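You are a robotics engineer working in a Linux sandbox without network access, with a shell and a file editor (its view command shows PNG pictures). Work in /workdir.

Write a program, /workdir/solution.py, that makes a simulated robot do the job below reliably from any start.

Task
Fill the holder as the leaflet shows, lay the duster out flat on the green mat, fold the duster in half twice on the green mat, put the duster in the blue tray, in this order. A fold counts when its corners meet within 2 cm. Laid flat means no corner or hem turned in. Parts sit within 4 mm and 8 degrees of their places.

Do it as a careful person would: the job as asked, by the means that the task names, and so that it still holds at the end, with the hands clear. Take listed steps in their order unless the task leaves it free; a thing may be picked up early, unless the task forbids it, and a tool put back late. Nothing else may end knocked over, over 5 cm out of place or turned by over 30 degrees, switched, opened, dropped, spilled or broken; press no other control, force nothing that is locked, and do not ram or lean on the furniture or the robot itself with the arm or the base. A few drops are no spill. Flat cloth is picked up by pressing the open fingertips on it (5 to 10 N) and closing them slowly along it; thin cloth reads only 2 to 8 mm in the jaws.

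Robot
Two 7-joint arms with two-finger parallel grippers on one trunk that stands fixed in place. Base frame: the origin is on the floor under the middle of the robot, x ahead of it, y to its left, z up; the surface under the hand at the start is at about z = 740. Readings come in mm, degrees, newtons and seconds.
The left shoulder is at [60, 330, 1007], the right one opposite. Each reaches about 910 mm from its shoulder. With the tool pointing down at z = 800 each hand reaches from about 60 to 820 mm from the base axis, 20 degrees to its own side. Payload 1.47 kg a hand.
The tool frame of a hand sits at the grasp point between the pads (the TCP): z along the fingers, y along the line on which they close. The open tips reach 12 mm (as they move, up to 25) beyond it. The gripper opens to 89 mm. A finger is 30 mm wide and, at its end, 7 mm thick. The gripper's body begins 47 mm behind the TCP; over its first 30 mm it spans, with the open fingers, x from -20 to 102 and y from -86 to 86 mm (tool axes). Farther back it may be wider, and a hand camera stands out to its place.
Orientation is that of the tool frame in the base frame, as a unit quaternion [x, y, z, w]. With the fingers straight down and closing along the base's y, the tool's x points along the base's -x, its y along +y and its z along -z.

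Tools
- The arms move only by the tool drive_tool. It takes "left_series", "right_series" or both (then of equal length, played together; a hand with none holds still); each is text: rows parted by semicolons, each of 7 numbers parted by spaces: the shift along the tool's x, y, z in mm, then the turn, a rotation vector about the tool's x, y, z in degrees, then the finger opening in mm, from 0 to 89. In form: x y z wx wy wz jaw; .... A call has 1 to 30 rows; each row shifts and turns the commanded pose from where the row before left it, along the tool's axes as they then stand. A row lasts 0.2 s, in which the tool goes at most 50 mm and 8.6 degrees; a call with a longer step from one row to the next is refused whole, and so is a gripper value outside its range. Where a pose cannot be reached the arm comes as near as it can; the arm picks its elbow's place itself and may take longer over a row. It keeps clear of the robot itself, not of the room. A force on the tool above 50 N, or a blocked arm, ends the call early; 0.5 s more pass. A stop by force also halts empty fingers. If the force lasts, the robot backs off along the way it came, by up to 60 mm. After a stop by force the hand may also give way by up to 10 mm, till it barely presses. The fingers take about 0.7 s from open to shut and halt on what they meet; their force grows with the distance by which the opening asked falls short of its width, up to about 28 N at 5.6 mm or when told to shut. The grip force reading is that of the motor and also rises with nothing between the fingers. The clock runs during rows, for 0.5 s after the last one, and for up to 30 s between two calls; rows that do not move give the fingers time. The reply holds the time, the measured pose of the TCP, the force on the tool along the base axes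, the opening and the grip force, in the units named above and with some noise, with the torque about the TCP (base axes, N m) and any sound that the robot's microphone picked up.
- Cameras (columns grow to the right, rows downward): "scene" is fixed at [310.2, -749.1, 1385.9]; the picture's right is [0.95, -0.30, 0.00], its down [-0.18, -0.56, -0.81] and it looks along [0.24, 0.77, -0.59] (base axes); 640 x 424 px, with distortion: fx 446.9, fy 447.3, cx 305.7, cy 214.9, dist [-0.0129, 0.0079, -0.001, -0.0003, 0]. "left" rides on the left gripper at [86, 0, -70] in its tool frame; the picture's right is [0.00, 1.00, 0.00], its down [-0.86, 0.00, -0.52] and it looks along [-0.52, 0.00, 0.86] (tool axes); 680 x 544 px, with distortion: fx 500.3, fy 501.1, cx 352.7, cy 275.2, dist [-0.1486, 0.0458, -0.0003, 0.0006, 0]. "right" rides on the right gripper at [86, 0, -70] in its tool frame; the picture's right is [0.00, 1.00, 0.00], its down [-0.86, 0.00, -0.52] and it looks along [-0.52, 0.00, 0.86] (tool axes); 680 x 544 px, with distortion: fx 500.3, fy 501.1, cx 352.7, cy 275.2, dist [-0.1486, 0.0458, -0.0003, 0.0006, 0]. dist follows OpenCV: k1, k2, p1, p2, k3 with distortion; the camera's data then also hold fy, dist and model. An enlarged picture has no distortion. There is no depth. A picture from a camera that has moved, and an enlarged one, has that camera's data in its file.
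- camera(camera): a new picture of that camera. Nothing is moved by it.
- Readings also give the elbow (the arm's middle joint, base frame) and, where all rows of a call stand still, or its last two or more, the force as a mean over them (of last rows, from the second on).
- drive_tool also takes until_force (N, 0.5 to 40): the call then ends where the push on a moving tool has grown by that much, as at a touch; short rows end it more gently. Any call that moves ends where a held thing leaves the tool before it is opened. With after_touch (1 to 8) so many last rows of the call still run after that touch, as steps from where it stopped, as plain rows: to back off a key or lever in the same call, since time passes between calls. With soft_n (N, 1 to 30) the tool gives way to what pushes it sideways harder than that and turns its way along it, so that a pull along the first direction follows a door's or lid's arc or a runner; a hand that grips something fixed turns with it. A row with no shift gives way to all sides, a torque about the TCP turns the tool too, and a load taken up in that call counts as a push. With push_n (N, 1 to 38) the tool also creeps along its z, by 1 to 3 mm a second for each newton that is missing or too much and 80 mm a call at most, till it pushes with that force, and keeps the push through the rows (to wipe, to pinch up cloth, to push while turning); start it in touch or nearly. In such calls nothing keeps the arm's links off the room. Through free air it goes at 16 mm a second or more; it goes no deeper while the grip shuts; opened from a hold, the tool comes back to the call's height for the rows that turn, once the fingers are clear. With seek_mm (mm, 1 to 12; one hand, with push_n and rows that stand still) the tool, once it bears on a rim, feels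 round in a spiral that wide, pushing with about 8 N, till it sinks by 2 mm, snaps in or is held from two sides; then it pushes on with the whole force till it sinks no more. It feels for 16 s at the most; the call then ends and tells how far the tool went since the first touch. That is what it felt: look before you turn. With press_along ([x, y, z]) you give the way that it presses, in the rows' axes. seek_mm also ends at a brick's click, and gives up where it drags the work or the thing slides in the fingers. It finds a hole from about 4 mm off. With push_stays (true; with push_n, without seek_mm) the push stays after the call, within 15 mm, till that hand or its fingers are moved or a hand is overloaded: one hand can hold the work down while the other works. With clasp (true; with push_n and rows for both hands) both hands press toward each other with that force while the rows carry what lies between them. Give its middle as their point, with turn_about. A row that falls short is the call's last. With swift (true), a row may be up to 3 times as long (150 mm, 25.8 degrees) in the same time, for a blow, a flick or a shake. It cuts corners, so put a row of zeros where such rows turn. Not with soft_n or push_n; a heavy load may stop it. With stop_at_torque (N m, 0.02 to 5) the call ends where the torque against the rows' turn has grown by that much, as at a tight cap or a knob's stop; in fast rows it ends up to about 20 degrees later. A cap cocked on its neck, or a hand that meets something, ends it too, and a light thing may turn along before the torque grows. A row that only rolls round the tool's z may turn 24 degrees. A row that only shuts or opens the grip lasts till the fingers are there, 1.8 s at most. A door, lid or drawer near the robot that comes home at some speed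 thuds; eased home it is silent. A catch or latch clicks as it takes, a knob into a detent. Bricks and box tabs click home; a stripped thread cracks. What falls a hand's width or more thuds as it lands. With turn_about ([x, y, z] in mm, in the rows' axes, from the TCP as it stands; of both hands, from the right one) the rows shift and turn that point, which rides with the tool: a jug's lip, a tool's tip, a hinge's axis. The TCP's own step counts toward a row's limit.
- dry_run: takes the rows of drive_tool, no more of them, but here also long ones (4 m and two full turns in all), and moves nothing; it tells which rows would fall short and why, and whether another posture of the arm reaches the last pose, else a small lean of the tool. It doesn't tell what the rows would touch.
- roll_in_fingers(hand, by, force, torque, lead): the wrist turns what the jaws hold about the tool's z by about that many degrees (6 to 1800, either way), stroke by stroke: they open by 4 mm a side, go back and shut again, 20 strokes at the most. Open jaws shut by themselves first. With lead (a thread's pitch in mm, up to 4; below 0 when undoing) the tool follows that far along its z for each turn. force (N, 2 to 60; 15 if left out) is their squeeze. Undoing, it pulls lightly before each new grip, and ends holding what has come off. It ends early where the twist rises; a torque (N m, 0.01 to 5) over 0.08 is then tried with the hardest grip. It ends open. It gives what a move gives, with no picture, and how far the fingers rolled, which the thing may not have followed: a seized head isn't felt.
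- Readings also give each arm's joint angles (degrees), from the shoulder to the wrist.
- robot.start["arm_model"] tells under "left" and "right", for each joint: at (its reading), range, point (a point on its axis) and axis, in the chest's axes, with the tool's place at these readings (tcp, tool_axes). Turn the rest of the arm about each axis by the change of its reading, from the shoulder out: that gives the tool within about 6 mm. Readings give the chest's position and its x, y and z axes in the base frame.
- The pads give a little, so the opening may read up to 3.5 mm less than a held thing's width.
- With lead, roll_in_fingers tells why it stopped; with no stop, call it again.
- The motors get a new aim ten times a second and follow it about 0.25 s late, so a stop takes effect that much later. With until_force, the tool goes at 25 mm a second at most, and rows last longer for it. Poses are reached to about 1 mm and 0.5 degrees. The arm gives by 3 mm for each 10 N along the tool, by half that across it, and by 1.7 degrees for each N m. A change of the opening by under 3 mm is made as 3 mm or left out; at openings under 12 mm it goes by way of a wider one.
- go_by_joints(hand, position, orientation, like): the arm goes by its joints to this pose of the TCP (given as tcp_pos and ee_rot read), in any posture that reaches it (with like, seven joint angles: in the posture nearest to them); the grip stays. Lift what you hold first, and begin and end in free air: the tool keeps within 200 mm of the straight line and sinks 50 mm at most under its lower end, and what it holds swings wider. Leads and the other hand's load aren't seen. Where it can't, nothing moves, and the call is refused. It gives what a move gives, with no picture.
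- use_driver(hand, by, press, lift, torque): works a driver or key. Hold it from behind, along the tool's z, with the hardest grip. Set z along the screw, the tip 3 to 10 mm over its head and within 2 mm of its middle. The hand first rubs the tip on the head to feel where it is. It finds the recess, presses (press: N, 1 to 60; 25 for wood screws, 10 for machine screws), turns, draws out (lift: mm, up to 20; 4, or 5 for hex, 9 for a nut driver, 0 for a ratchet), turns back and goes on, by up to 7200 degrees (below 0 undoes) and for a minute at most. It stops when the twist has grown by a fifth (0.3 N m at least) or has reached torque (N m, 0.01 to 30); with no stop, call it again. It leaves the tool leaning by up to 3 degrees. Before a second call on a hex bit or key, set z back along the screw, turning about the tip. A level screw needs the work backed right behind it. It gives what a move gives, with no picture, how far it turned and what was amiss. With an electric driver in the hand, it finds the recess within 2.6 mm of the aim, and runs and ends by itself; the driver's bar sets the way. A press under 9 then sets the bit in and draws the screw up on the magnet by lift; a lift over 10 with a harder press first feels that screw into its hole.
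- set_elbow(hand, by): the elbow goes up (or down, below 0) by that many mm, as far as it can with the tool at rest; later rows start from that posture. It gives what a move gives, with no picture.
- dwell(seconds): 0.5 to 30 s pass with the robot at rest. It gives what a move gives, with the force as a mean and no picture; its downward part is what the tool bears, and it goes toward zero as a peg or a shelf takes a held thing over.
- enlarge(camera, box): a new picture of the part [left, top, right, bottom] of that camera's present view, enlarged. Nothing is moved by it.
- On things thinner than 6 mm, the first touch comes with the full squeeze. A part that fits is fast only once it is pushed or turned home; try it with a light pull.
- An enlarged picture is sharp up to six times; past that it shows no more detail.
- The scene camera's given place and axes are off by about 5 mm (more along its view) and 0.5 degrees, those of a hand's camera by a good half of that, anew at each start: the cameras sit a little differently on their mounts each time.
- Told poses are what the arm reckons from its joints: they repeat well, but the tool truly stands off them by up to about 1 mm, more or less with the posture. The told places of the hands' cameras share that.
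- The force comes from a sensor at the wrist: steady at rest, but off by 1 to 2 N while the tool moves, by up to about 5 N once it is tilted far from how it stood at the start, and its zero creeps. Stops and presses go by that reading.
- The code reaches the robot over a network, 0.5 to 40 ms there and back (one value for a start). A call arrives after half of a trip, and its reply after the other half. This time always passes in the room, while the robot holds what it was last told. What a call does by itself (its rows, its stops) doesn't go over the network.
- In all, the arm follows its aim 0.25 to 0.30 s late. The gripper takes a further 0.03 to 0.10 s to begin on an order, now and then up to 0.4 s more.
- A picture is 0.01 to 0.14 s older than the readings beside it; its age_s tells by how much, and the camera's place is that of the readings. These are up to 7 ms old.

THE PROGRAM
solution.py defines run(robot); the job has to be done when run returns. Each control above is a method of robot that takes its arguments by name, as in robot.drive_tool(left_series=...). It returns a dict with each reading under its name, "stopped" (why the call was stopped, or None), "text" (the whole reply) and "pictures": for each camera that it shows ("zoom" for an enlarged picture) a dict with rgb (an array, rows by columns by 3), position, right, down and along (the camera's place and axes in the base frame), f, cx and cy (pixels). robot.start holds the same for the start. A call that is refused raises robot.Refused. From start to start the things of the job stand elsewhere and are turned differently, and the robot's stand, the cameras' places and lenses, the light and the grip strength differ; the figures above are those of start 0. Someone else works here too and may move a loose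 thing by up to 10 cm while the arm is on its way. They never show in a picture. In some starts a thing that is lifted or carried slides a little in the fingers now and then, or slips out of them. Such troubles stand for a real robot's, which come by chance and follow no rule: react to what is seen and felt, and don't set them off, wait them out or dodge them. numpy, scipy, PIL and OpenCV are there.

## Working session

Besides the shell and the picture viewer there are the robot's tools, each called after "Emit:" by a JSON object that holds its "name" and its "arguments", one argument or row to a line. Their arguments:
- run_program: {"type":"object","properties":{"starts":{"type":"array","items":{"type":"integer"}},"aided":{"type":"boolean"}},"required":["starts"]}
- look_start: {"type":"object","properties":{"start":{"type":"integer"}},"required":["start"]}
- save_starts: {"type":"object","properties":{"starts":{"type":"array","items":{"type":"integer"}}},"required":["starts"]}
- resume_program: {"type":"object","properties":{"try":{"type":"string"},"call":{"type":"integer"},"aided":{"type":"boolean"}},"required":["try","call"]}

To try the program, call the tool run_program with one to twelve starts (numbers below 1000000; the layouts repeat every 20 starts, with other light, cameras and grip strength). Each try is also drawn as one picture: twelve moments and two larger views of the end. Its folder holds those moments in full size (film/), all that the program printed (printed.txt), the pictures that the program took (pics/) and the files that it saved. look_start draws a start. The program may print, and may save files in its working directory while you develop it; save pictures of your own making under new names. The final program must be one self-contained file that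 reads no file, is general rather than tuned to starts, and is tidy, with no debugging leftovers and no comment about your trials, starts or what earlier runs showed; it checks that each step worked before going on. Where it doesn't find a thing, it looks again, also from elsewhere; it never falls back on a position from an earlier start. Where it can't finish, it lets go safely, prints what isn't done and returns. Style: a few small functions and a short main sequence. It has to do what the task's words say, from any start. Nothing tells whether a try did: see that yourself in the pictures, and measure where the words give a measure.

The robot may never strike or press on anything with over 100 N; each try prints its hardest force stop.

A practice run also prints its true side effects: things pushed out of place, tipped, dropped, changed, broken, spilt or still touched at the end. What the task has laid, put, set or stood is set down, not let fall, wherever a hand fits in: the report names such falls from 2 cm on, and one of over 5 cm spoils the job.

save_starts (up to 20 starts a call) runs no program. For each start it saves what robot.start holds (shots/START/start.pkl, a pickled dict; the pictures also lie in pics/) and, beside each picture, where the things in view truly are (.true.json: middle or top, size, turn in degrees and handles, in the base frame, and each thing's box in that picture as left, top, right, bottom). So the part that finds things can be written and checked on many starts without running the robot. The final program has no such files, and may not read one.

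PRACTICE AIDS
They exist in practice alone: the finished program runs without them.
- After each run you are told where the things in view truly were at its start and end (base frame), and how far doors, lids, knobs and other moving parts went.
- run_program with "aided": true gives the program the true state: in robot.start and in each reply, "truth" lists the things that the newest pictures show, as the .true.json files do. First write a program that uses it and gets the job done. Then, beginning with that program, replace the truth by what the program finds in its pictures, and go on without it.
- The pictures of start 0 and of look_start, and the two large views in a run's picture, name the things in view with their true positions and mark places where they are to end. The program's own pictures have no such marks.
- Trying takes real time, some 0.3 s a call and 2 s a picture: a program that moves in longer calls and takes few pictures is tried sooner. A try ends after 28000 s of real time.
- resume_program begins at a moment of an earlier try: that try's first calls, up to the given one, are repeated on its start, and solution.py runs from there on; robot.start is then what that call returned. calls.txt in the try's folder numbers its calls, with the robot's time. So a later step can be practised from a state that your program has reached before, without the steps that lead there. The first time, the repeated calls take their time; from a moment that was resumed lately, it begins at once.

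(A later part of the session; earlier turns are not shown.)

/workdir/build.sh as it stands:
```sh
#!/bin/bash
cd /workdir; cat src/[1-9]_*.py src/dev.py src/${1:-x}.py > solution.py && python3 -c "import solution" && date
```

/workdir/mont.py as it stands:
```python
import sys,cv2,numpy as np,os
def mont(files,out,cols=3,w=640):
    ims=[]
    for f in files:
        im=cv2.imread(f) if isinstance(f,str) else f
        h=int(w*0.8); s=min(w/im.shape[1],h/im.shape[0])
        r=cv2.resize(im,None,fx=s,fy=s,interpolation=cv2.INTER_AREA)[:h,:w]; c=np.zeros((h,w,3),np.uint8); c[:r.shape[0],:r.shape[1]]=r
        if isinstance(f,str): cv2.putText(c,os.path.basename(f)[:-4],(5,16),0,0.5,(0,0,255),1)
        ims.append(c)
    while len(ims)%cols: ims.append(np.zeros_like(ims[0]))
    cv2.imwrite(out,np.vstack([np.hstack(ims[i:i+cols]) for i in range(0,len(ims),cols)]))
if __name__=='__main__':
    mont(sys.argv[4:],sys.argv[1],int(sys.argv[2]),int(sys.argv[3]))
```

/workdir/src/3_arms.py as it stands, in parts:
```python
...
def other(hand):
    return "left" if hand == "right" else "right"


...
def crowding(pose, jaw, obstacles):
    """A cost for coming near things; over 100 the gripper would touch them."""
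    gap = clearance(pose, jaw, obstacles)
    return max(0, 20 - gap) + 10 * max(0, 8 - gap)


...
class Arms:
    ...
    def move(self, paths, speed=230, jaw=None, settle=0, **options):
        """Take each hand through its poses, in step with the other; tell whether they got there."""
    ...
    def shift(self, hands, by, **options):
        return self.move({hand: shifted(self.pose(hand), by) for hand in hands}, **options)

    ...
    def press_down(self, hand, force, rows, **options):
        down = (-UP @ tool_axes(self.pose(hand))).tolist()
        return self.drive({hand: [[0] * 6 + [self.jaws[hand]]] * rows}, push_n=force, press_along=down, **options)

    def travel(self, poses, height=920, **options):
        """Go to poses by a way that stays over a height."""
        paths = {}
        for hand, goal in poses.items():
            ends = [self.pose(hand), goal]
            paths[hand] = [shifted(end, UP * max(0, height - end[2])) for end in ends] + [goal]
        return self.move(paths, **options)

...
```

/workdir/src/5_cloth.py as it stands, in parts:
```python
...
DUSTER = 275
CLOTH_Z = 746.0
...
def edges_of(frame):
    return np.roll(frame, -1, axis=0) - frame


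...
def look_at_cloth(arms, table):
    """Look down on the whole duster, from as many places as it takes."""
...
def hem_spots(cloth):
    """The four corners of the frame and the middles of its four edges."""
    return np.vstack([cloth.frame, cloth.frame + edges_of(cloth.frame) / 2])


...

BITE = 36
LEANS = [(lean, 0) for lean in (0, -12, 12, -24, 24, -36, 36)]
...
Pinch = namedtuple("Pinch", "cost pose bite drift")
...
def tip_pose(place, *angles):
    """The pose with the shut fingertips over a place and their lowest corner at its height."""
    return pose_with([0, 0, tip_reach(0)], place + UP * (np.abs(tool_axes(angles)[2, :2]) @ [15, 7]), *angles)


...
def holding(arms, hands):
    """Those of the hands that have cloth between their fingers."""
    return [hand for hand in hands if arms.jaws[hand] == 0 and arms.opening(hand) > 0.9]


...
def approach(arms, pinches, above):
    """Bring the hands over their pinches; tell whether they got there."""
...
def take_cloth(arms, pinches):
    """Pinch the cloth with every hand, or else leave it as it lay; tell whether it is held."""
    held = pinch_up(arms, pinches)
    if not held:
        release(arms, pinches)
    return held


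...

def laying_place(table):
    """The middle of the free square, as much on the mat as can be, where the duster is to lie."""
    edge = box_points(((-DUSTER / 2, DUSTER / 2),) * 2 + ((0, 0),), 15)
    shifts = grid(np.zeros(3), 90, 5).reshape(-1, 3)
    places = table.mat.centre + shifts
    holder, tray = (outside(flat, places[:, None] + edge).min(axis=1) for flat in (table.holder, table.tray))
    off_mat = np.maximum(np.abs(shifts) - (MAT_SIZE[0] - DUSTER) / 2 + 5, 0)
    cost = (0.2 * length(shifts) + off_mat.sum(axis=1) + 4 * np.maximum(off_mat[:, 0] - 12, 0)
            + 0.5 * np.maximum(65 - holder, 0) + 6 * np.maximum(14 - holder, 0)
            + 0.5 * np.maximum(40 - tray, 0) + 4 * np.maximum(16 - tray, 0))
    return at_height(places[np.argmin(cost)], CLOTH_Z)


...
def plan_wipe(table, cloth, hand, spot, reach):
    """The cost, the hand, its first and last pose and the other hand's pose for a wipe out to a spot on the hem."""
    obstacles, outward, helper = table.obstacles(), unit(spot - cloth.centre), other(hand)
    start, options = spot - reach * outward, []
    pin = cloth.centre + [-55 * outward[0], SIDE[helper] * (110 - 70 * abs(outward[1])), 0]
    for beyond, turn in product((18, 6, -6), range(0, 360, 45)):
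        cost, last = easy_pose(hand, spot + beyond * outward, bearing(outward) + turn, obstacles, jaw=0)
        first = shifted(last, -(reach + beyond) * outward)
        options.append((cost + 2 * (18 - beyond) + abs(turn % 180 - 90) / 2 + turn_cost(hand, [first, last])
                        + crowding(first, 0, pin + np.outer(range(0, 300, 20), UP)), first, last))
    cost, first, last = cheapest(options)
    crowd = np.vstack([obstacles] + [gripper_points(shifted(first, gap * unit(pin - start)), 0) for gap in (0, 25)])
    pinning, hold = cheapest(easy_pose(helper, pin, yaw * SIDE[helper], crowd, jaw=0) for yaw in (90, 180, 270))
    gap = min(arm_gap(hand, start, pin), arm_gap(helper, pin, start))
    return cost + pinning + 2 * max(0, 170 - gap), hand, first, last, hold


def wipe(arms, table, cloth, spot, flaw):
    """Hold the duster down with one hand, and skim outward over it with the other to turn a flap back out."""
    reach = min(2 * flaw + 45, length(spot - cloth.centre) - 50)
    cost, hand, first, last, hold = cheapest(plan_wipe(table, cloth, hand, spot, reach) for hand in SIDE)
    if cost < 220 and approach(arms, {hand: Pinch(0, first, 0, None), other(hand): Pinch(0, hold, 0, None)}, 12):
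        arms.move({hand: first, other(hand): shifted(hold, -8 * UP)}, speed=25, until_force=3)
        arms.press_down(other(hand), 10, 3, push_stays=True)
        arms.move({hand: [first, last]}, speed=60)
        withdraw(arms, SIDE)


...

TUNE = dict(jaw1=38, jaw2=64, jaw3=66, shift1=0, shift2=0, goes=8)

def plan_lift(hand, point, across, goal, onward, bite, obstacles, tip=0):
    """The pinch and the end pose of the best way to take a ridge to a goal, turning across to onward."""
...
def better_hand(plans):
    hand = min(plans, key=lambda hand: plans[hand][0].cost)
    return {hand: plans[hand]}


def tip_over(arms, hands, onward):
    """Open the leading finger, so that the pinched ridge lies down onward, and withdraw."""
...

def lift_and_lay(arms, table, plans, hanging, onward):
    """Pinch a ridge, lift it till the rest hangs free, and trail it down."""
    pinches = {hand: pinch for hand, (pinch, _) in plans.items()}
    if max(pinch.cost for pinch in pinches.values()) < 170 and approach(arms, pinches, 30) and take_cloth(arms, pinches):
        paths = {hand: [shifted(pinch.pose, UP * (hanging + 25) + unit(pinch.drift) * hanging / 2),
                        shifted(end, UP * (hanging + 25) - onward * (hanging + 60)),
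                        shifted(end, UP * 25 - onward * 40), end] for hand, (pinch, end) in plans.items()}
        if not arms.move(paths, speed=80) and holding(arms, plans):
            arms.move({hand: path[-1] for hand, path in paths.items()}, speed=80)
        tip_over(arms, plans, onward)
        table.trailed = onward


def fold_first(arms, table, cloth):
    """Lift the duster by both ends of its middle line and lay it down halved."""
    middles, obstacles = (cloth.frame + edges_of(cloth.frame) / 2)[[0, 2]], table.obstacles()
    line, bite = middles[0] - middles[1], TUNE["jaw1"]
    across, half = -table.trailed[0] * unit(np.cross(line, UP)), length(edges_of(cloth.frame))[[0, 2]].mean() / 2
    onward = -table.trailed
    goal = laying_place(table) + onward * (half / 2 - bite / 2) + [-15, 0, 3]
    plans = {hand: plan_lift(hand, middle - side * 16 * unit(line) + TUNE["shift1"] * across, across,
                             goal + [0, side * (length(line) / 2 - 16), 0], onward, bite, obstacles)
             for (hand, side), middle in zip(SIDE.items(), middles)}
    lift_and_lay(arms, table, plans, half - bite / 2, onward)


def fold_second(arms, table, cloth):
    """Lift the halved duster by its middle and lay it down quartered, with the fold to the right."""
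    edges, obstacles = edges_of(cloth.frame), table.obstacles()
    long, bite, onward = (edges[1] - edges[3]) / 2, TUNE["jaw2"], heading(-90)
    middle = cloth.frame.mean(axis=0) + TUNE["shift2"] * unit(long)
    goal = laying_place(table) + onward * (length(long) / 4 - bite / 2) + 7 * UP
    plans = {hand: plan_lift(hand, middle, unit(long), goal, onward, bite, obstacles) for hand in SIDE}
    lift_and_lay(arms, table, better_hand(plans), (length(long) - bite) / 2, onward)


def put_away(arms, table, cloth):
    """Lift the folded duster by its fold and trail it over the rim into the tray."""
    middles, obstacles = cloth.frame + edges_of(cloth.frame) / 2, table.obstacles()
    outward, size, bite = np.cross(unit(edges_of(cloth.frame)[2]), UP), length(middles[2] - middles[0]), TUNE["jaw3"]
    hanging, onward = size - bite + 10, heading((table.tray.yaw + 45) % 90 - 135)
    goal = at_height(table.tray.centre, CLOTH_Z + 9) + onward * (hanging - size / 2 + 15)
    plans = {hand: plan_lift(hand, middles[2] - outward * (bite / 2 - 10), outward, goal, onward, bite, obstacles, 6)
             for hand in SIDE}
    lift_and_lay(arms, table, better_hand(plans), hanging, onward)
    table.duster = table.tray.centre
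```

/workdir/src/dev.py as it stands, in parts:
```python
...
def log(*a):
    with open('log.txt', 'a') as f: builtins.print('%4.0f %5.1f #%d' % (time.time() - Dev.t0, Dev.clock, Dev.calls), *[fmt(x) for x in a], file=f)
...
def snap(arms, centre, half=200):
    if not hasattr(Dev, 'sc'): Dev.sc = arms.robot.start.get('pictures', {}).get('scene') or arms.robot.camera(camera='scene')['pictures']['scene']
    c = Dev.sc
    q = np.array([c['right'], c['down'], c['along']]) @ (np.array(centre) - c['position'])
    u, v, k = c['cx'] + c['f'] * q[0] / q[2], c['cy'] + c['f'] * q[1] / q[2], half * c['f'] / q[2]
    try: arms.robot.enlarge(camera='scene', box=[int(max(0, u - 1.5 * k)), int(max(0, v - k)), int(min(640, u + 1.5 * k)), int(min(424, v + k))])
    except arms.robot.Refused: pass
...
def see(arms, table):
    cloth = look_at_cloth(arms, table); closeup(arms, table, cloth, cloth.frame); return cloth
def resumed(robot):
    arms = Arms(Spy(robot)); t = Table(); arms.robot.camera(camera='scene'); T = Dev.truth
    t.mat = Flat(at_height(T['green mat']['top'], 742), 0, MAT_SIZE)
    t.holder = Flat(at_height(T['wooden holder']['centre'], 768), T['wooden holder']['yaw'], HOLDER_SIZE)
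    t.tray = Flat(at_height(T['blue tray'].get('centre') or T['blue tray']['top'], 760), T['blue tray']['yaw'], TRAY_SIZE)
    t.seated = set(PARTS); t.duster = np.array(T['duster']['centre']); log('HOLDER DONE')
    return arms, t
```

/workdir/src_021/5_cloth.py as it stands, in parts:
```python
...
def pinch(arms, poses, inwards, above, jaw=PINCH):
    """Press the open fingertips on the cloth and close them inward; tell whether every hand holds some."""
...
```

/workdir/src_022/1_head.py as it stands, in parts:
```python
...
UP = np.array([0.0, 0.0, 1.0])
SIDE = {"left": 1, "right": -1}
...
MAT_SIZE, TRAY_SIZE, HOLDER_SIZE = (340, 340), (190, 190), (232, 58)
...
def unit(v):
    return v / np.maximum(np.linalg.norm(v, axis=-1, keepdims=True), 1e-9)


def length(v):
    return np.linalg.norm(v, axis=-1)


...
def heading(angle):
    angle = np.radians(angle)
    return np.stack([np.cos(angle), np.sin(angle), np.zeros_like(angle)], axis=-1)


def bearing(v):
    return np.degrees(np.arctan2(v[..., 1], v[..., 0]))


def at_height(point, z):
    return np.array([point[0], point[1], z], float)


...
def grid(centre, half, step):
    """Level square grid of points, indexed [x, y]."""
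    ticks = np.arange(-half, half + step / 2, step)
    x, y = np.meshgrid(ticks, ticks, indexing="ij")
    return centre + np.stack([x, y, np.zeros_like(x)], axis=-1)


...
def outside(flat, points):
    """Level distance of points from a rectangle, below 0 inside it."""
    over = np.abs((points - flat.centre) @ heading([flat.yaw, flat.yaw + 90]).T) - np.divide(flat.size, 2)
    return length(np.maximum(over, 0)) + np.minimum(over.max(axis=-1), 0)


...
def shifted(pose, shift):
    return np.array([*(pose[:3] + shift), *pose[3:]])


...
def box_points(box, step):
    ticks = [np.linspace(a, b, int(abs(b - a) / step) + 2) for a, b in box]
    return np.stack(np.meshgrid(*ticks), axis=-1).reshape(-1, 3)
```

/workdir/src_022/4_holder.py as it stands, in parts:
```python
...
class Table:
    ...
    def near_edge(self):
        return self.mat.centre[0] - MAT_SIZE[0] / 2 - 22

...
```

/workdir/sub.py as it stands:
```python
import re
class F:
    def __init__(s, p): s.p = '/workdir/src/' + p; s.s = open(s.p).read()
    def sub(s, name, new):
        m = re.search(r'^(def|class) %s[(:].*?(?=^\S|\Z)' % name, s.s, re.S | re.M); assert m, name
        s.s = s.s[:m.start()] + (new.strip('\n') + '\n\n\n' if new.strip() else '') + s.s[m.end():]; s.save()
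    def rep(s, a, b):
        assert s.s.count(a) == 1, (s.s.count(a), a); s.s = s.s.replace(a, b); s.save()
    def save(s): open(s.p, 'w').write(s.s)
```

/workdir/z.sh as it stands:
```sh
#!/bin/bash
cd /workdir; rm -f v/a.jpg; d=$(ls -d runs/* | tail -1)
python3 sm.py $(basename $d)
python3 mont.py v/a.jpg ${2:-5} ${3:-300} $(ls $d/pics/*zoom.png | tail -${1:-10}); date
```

View /workdir/v/a.jpg

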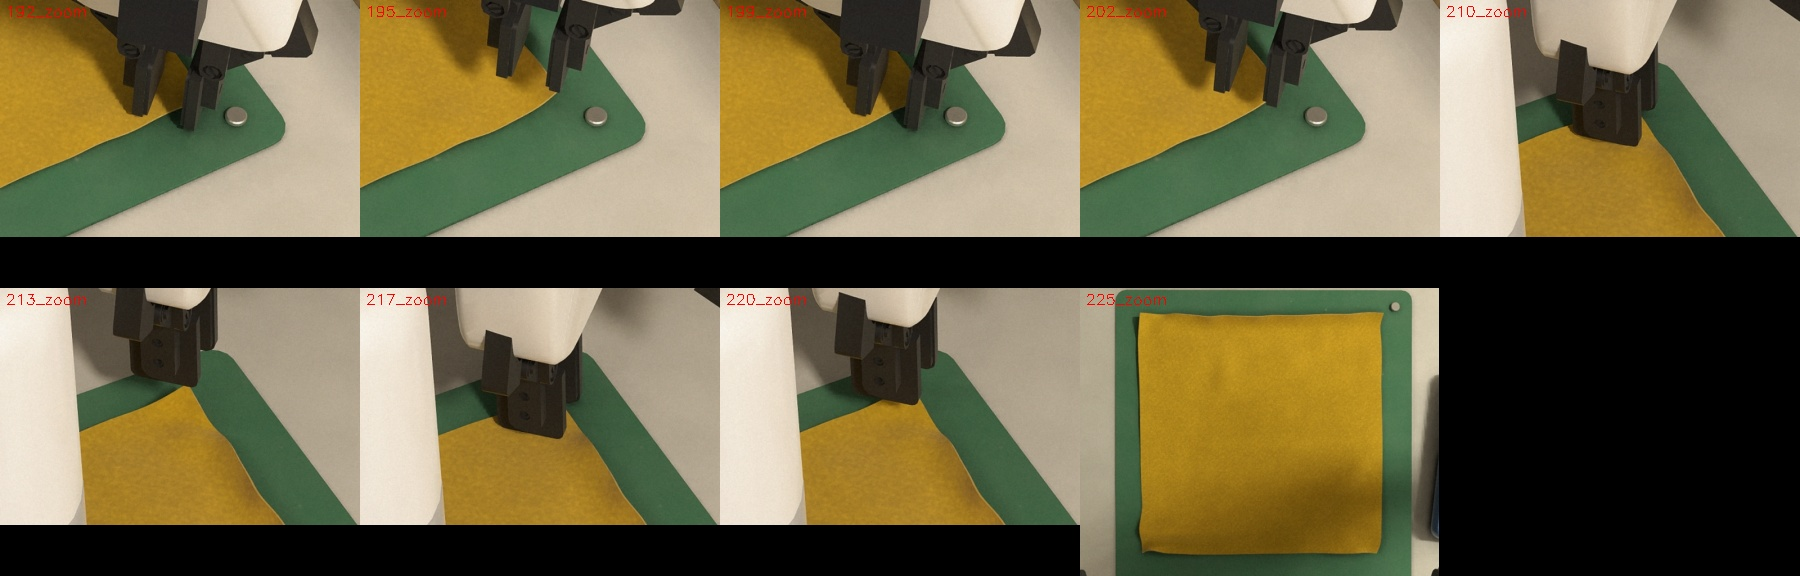

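```bash
cd /workdir && python3 - <<'E'
from sub import F
f=F('5_cloth.py')
f.rep('BITE = 36','BITE, AJAR = 36, 16')
f.rep("for beyond, turn in product((18, 6, -6), range(0, 360, 45)):","for beyond, turn in product((2, -10), range(0, 360, 45)):")
f.rep("bearing(outward) + turn, obstacles, jaw=0)","bearing(outward) + turn, obstacles, jaw=AJAR)")
f.rep("2 * (18 - beyond)","3 * (2 - beyond)")
f.rep("crowding(first, 0, pin","crowding(first, AJAR, pin")
f.rep("unit(pin - start)), 0) for gap","unit(pin - start)), AJAR) for gap")
f.rep("crowd, jaw=0) for yaw","crowd, jaw=AJAR) for yaw")
f.rep("Pinch(0, first, 0, None), other(hand): Pinch(0, hold, 0, None)","Pinch(0, first, AJAR, None), other(hand): Pinch(0, hold, AJAR, None)")
f.rep('''        arms.move({hand: [first, last]}, speed=60)
''','''        arms.move({hand: [first, last]}, speed=60)
        arms.press_down(hand, 6, 3)
''')
f.sub('laying_place','''def laying_place(table, size=(DUSTER, DUSTER)):
    """The middle of a free rectangle, as much on the mat as can be, where the duster is to lie."""
    edge = box_points([(-side / 2, side / 2) for side in (*size, 0)], 15)
    shifts = grid(np.zeros(3), 90, 5).reshape(-1, 3)
    places = table.mat.centre + shifts
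    holder, tray = (outside(flat, places[:, None] + edge).min(axis=1) for flat in (table.holder, table.tray))
    off_mat = np.maximum(np.abs(shifts[:, :2]) - np.subtract(MAT_SIZE, size) / 2 + 8, 0)
    cost = (0.2 * length(shifts) + off_mat.sum(axis=1) + 4 * np.maximum(off_mat[:, 0] - 12, 0)
            + 0.5 * np.maximum(65 - holder, 0) + 6 * np.maximum(14 - holder, 0)
            + 0.5 * np.maximum(40 - tray, 0) + 4 * np.maximum(16 - tray, 0))
    return at_height(places[np.argmin(cost)], CLOTH_Z)
''')
f.sub('lift_and_lay','''def lift_and_lay(arms, plans, hanging, onward, brink, dip):
    """Pinch a ridge, lift it till the rest hangs free, let that dip behind an edge and drag it over the edge.

    The edge lies a distance, brink, before the end of the way; no corner comes down tip first and gets tucked under.
    """
    pinches = {hand: pinch for hand, (pinch, _) in plans.items()}
    if max(pinch.cost for pinch in pinches.values()) < 170 and approach(arms, pinches, 30) and take_cloth(arms, pinches):
        way = ((brink + 45, hanging + 25), (brink + 45, hanging - dip), (brink, hanging - dip), (40, 25), (0, 0))
        paths = {hand: [shifted(pinch.pose, UP * (hanging + 25) + unit(pinch.drift) * hanging / 2)]
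                 + [shifted(end, UP * up - onward * back) for back, up in way] for hand, (pinch, end) in plans.items()}
        if not arms.move(paths, speed=90) and holding(arms, plans):
            arms.move({hand: path[-1] for hand, path in paths.items()}, speed=90)
        tip_over(arms, plans, onward)
''')
f.sub('fold_first','''def fold_first(arms, table, cloth):
    """Lift the duster by both ends of its middle line and lay it down halved."""
    middles, obstacles = hem_spots(cloth)[[4, 6]], table.obstacles()
    line, bite = middles[0] - middles[1], TUNE["jaw1"]
    table.duster = laying_place(table, (DUSTER / 2, DUSTER))
    goal = table.duster + [DUSTER / 4 - bite / 2, 0, 3]
    plans = {hand: plan_lift(hand, middle - side * 16 * unit(line), unit(np.cross(line, UP)),
                             goal + [0, side * (length(line) / 2 - 16), 0], heading(0), bite, obstacles)
             for (hand, side), middle in zip(SIDE.items(), middles)}
    lift_and_lay(arms, plans, (DUSTER - bite) / 2, heading(0), goal[0] - table.near_edge(), 40)
''')
f.sub('fold_second','''def fold_second(arms, table, cloth):
    """Lift the halved duster by its middle and lay it down quartered, with the fold at the far side."""
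    edges, obstacles = edges_of(cloth.frame), table.obstacles()
    long, bite = unit(edges[1] - edges[3]), TUNE["jaw2"]
    middle = cloth.frame.mean(axis=0) + TUNE["shift2"] * heading(0)
    table.duster = laying_place(table, (DUSTER / 2, DUSTER / 2))
    goal = table.duster + [DUSTER / 4 - bite / 2, 0, 7]
    plans = {hand: plan_lift(hand, middle, long, goal, heading(0), bite, obstacles) for hand in SIDE}
    lift_and_lay(arms, better_hand(plans), (DUSTER - bite) / 2, heading(0), goal[0] - table.near_edge(), 40)
''')
f.sub('put_away','''def put_away(arms, table, cloth):
    """Lift the folded duster by its fold and drag it over the rim into the tray."""
    obstacles, outward, bite = table.obstacles(), np.cross(unit(edges_of(cloth.frame)[3]), UP), TUNE["jaw3"]
    hanging, onward = DUSTER / 2 - bite + 10, heading((table.tray.yaw + 45) % 90 - 45)
    ahead = hanging - DUSTER / 4 + 15
    table.duster = at_height(table.tray.centre, CLOTH_Z + 9)
    plans = {hand: plan_lift(hand, hem_spots(cloth)[7] - outward * (bite / 2 - 10), outward,
                             table.duster + ahead * onward, onward, bite, obstacles, 6) for hand in SIDE}
    lift_and_lay(arms, better_hand(plans), hanging, onward, TRAY_SIZE[0] / 2 + ahead, 4)
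''')
f.rep("shift1=0, ","")
E
cat > src/y.py <<'E'
def run(robot):
    arms, table = resumed(robot)
    try:
        cloth = look_at_cloth(arms, table)
        for step in (fold_first, fold_second, put_away):
            step(arms, table, cloth); snap(arms, table.duster, 110); cloth = see(arms, table)
        for yaw, roll in ((90, 0), (90, 25), (-90, 0), (-90, -25)):
            arms.travel({h: tip_pose(np.array([330, -90 + 120 * s, 880]), yaw * s, 0, roll * s) for h, s in SIDE.items()}, jaw=0)
            arms.move({h: tip_pose(np.array([165, -90 + 120 * s, 820]), yaw * s, 0, roll * s) for h, s in SIDE.items()}, speed=100)
            snap(arms, [150, -90, 950], 300)
            arms.shift(SIDE, [160, 0, 60])
    except Exception:
        import traceback; log(traceback.format_exc()[-600:])
    log('DONE')
E
./build.sh y; tail -2 runs/026_start44/calls.txt
```

```text
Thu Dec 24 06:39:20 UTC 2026
191 311.8 s camera
192 312.3 s enlarge
```

Emit:
{"name": "resume_program", "arguments": {
  "try": "026_start44",
  "call": 191,
  "aided": true
}}

```text
start 44: the program ran to its end; ended at 448 s after 66 calls; force stops 0; side effects: none; picture: runs/027_start44/film.png
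truly, at the start (base frame, mm): wooden holder middle [714.0, -63.0, 753.0], turned -91.0 degrees; spray bottle middle [408.0, -44.0, 799.0], turned 8.0 degrees; glue stick middle [516.0, -1.0, 786.0], turned 122.0 degrees; grease pot middle [472.0, 84.0, 766.0], turned 133.0 degrees; oil bottle middle [512.0, -69.0, 791.0], turned 103.0 degrees; nozzle tube middle [342.0, 30.0, 774.0], turned -104.0 degrees; duster middle [462.0, 377.0, 758.0], its own corners [[560.0, 432.0, 741.0], [527.0, 371.0, 775.0], [385.0, 333.0, 741.0], [382.0, 424.0, 755.0]], 23% lying open; green mat top [447.0, 52.0, 742.0], turned -90.0 degrees; blue tray top [418.0, -242.0, 744.0], turned -96.0 degrees; blue tray middle [418.0, -242.0, 751.0], turned -96.0 degrees; leaflet middle [868.0, 36.0, 873.0], turned -89.0 degrees
truly, at the end (base frame, mm): wooden holder middle [714.0, -63.0, 753.0], turned -91.0 degrees; spray bottle middle [717.0, 29.0, 806.0], turned 38.0 degrees; glue stick middle [716.0, -17.0, 793.0], turned 162.0 degrees; grease pot middle [715.0, -65.0, 773.0], turned 122.0 degrees; oil bottle middle [712.0, -119.0, 798.0], turned 143.0 degrees; nozzle tube middle [711.0, -160.0, 781.0], turned -71.0 degrees; duster middle [406.0, -237.0, 751.0], its own corners [[346.0, -293.0, 763.0], [333.0, -273.0, 750.0], [322.0, -278.0, 763.0], [326.0, -252.0, 751.0]], 26% lying open; green mat top [447.0, 52.0, 742.0], turned -90.0 degrees; blue tray top [418.0, -242.0, 744.0], turned -96.0 degrees; blue tray middle [418.0, -242.0, 751.0], turned -96.0 degrees
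```

```bash
cd /workdir && ./z.sh 10 4 450; d=$(ls -d runs/* | tail -1); grep -E "mv " $d/log.txt | cut -c1-130 | tail -24 | awk 'NR%6==3||NR%6==4'
```

```text
== 027_start44 pokes 0 seats 0 ups 0 stops 0 notes 0; end 342s
100 #4 p1 f[4,6,6,2,-2,-3,-4,0] own[[-2,-7,11 3,-6,5 0,6,0 -5,-1,10]]
(2.3 2.3) 245>fold_first 50 #19 p2 d[2,6,5,2] e[139,281,140,280] GAP[[6,-1,14],[4,-12,0]]
(4.4)>fold_second 27 #35 p3 d[6,6,16,6] e[141,145,156,141] GAP 28 [[-2,-6,0],[20,-17,5],[14,-22,10]]
(3.6)>put_away 26 #49 p4 d[5,4,9,7] e[140,146,150,138] GAP 47 [[-7,21,1],[13,-20,13],[-11,-5,13]]
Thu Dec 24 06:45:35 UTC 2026
 320 424.9 #52   mv l [165.1,32.1,844.2,89.9,-0.1,-0.1] F [0.0,-0.4,0.1] w 0.00 q [49,-20,23,158,11,41,-28]
 320 424.9 #52   mv r [164.3,-209.4,843.8,-90.0,-0.0,0.0] F [0.1,0.0,-0.2] w 0.00 q [81,-84,-44,181,-44,84,-8]
 326 431.5 #56   mv l [174.8,29.5,845.6,89.9,0.1,24.9] F [0.1,-1.1,0.9] w 0.00 q [42,-6,15,146,26,58,-51]
 326 431.5 #56   mv r [176.0,-210.6,844.8,-90.1,0.0,-24.8] F [0.1,-1.2,-0.3] w 0.00 q [90,-69,-67,165,-38,82,-19]
 335 441.5 #60   mv l [165.6,29.6,844.4,-90.0,-0.1,0.1] F [0.4,0.0,0.2] w 0.00 q [30,-23,43,156,22,43,144]
 335 441.5 #60   mv r [164.4,-209.0,844.3,90.2,0.2,-0.1] F [0.1,0.0,-0.5] w 0.00 q [81,-85,-44,181,-44,84,172]
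 340 446.7 #64   mv l [175.9,30.0,843.9,-89.8,-0.2,-25.0] F [0.0,-0.9,1.0] w 0.00 q [20,-7,36,145,29,59,127]
 340 446.7 #64   mv r [174.9,-209.5,845.3,89.7,0.0,25.1] F [-0.4,-1.0,-0.6] w 0.00 q [88,-66,-65,166,-36,80,159]
```

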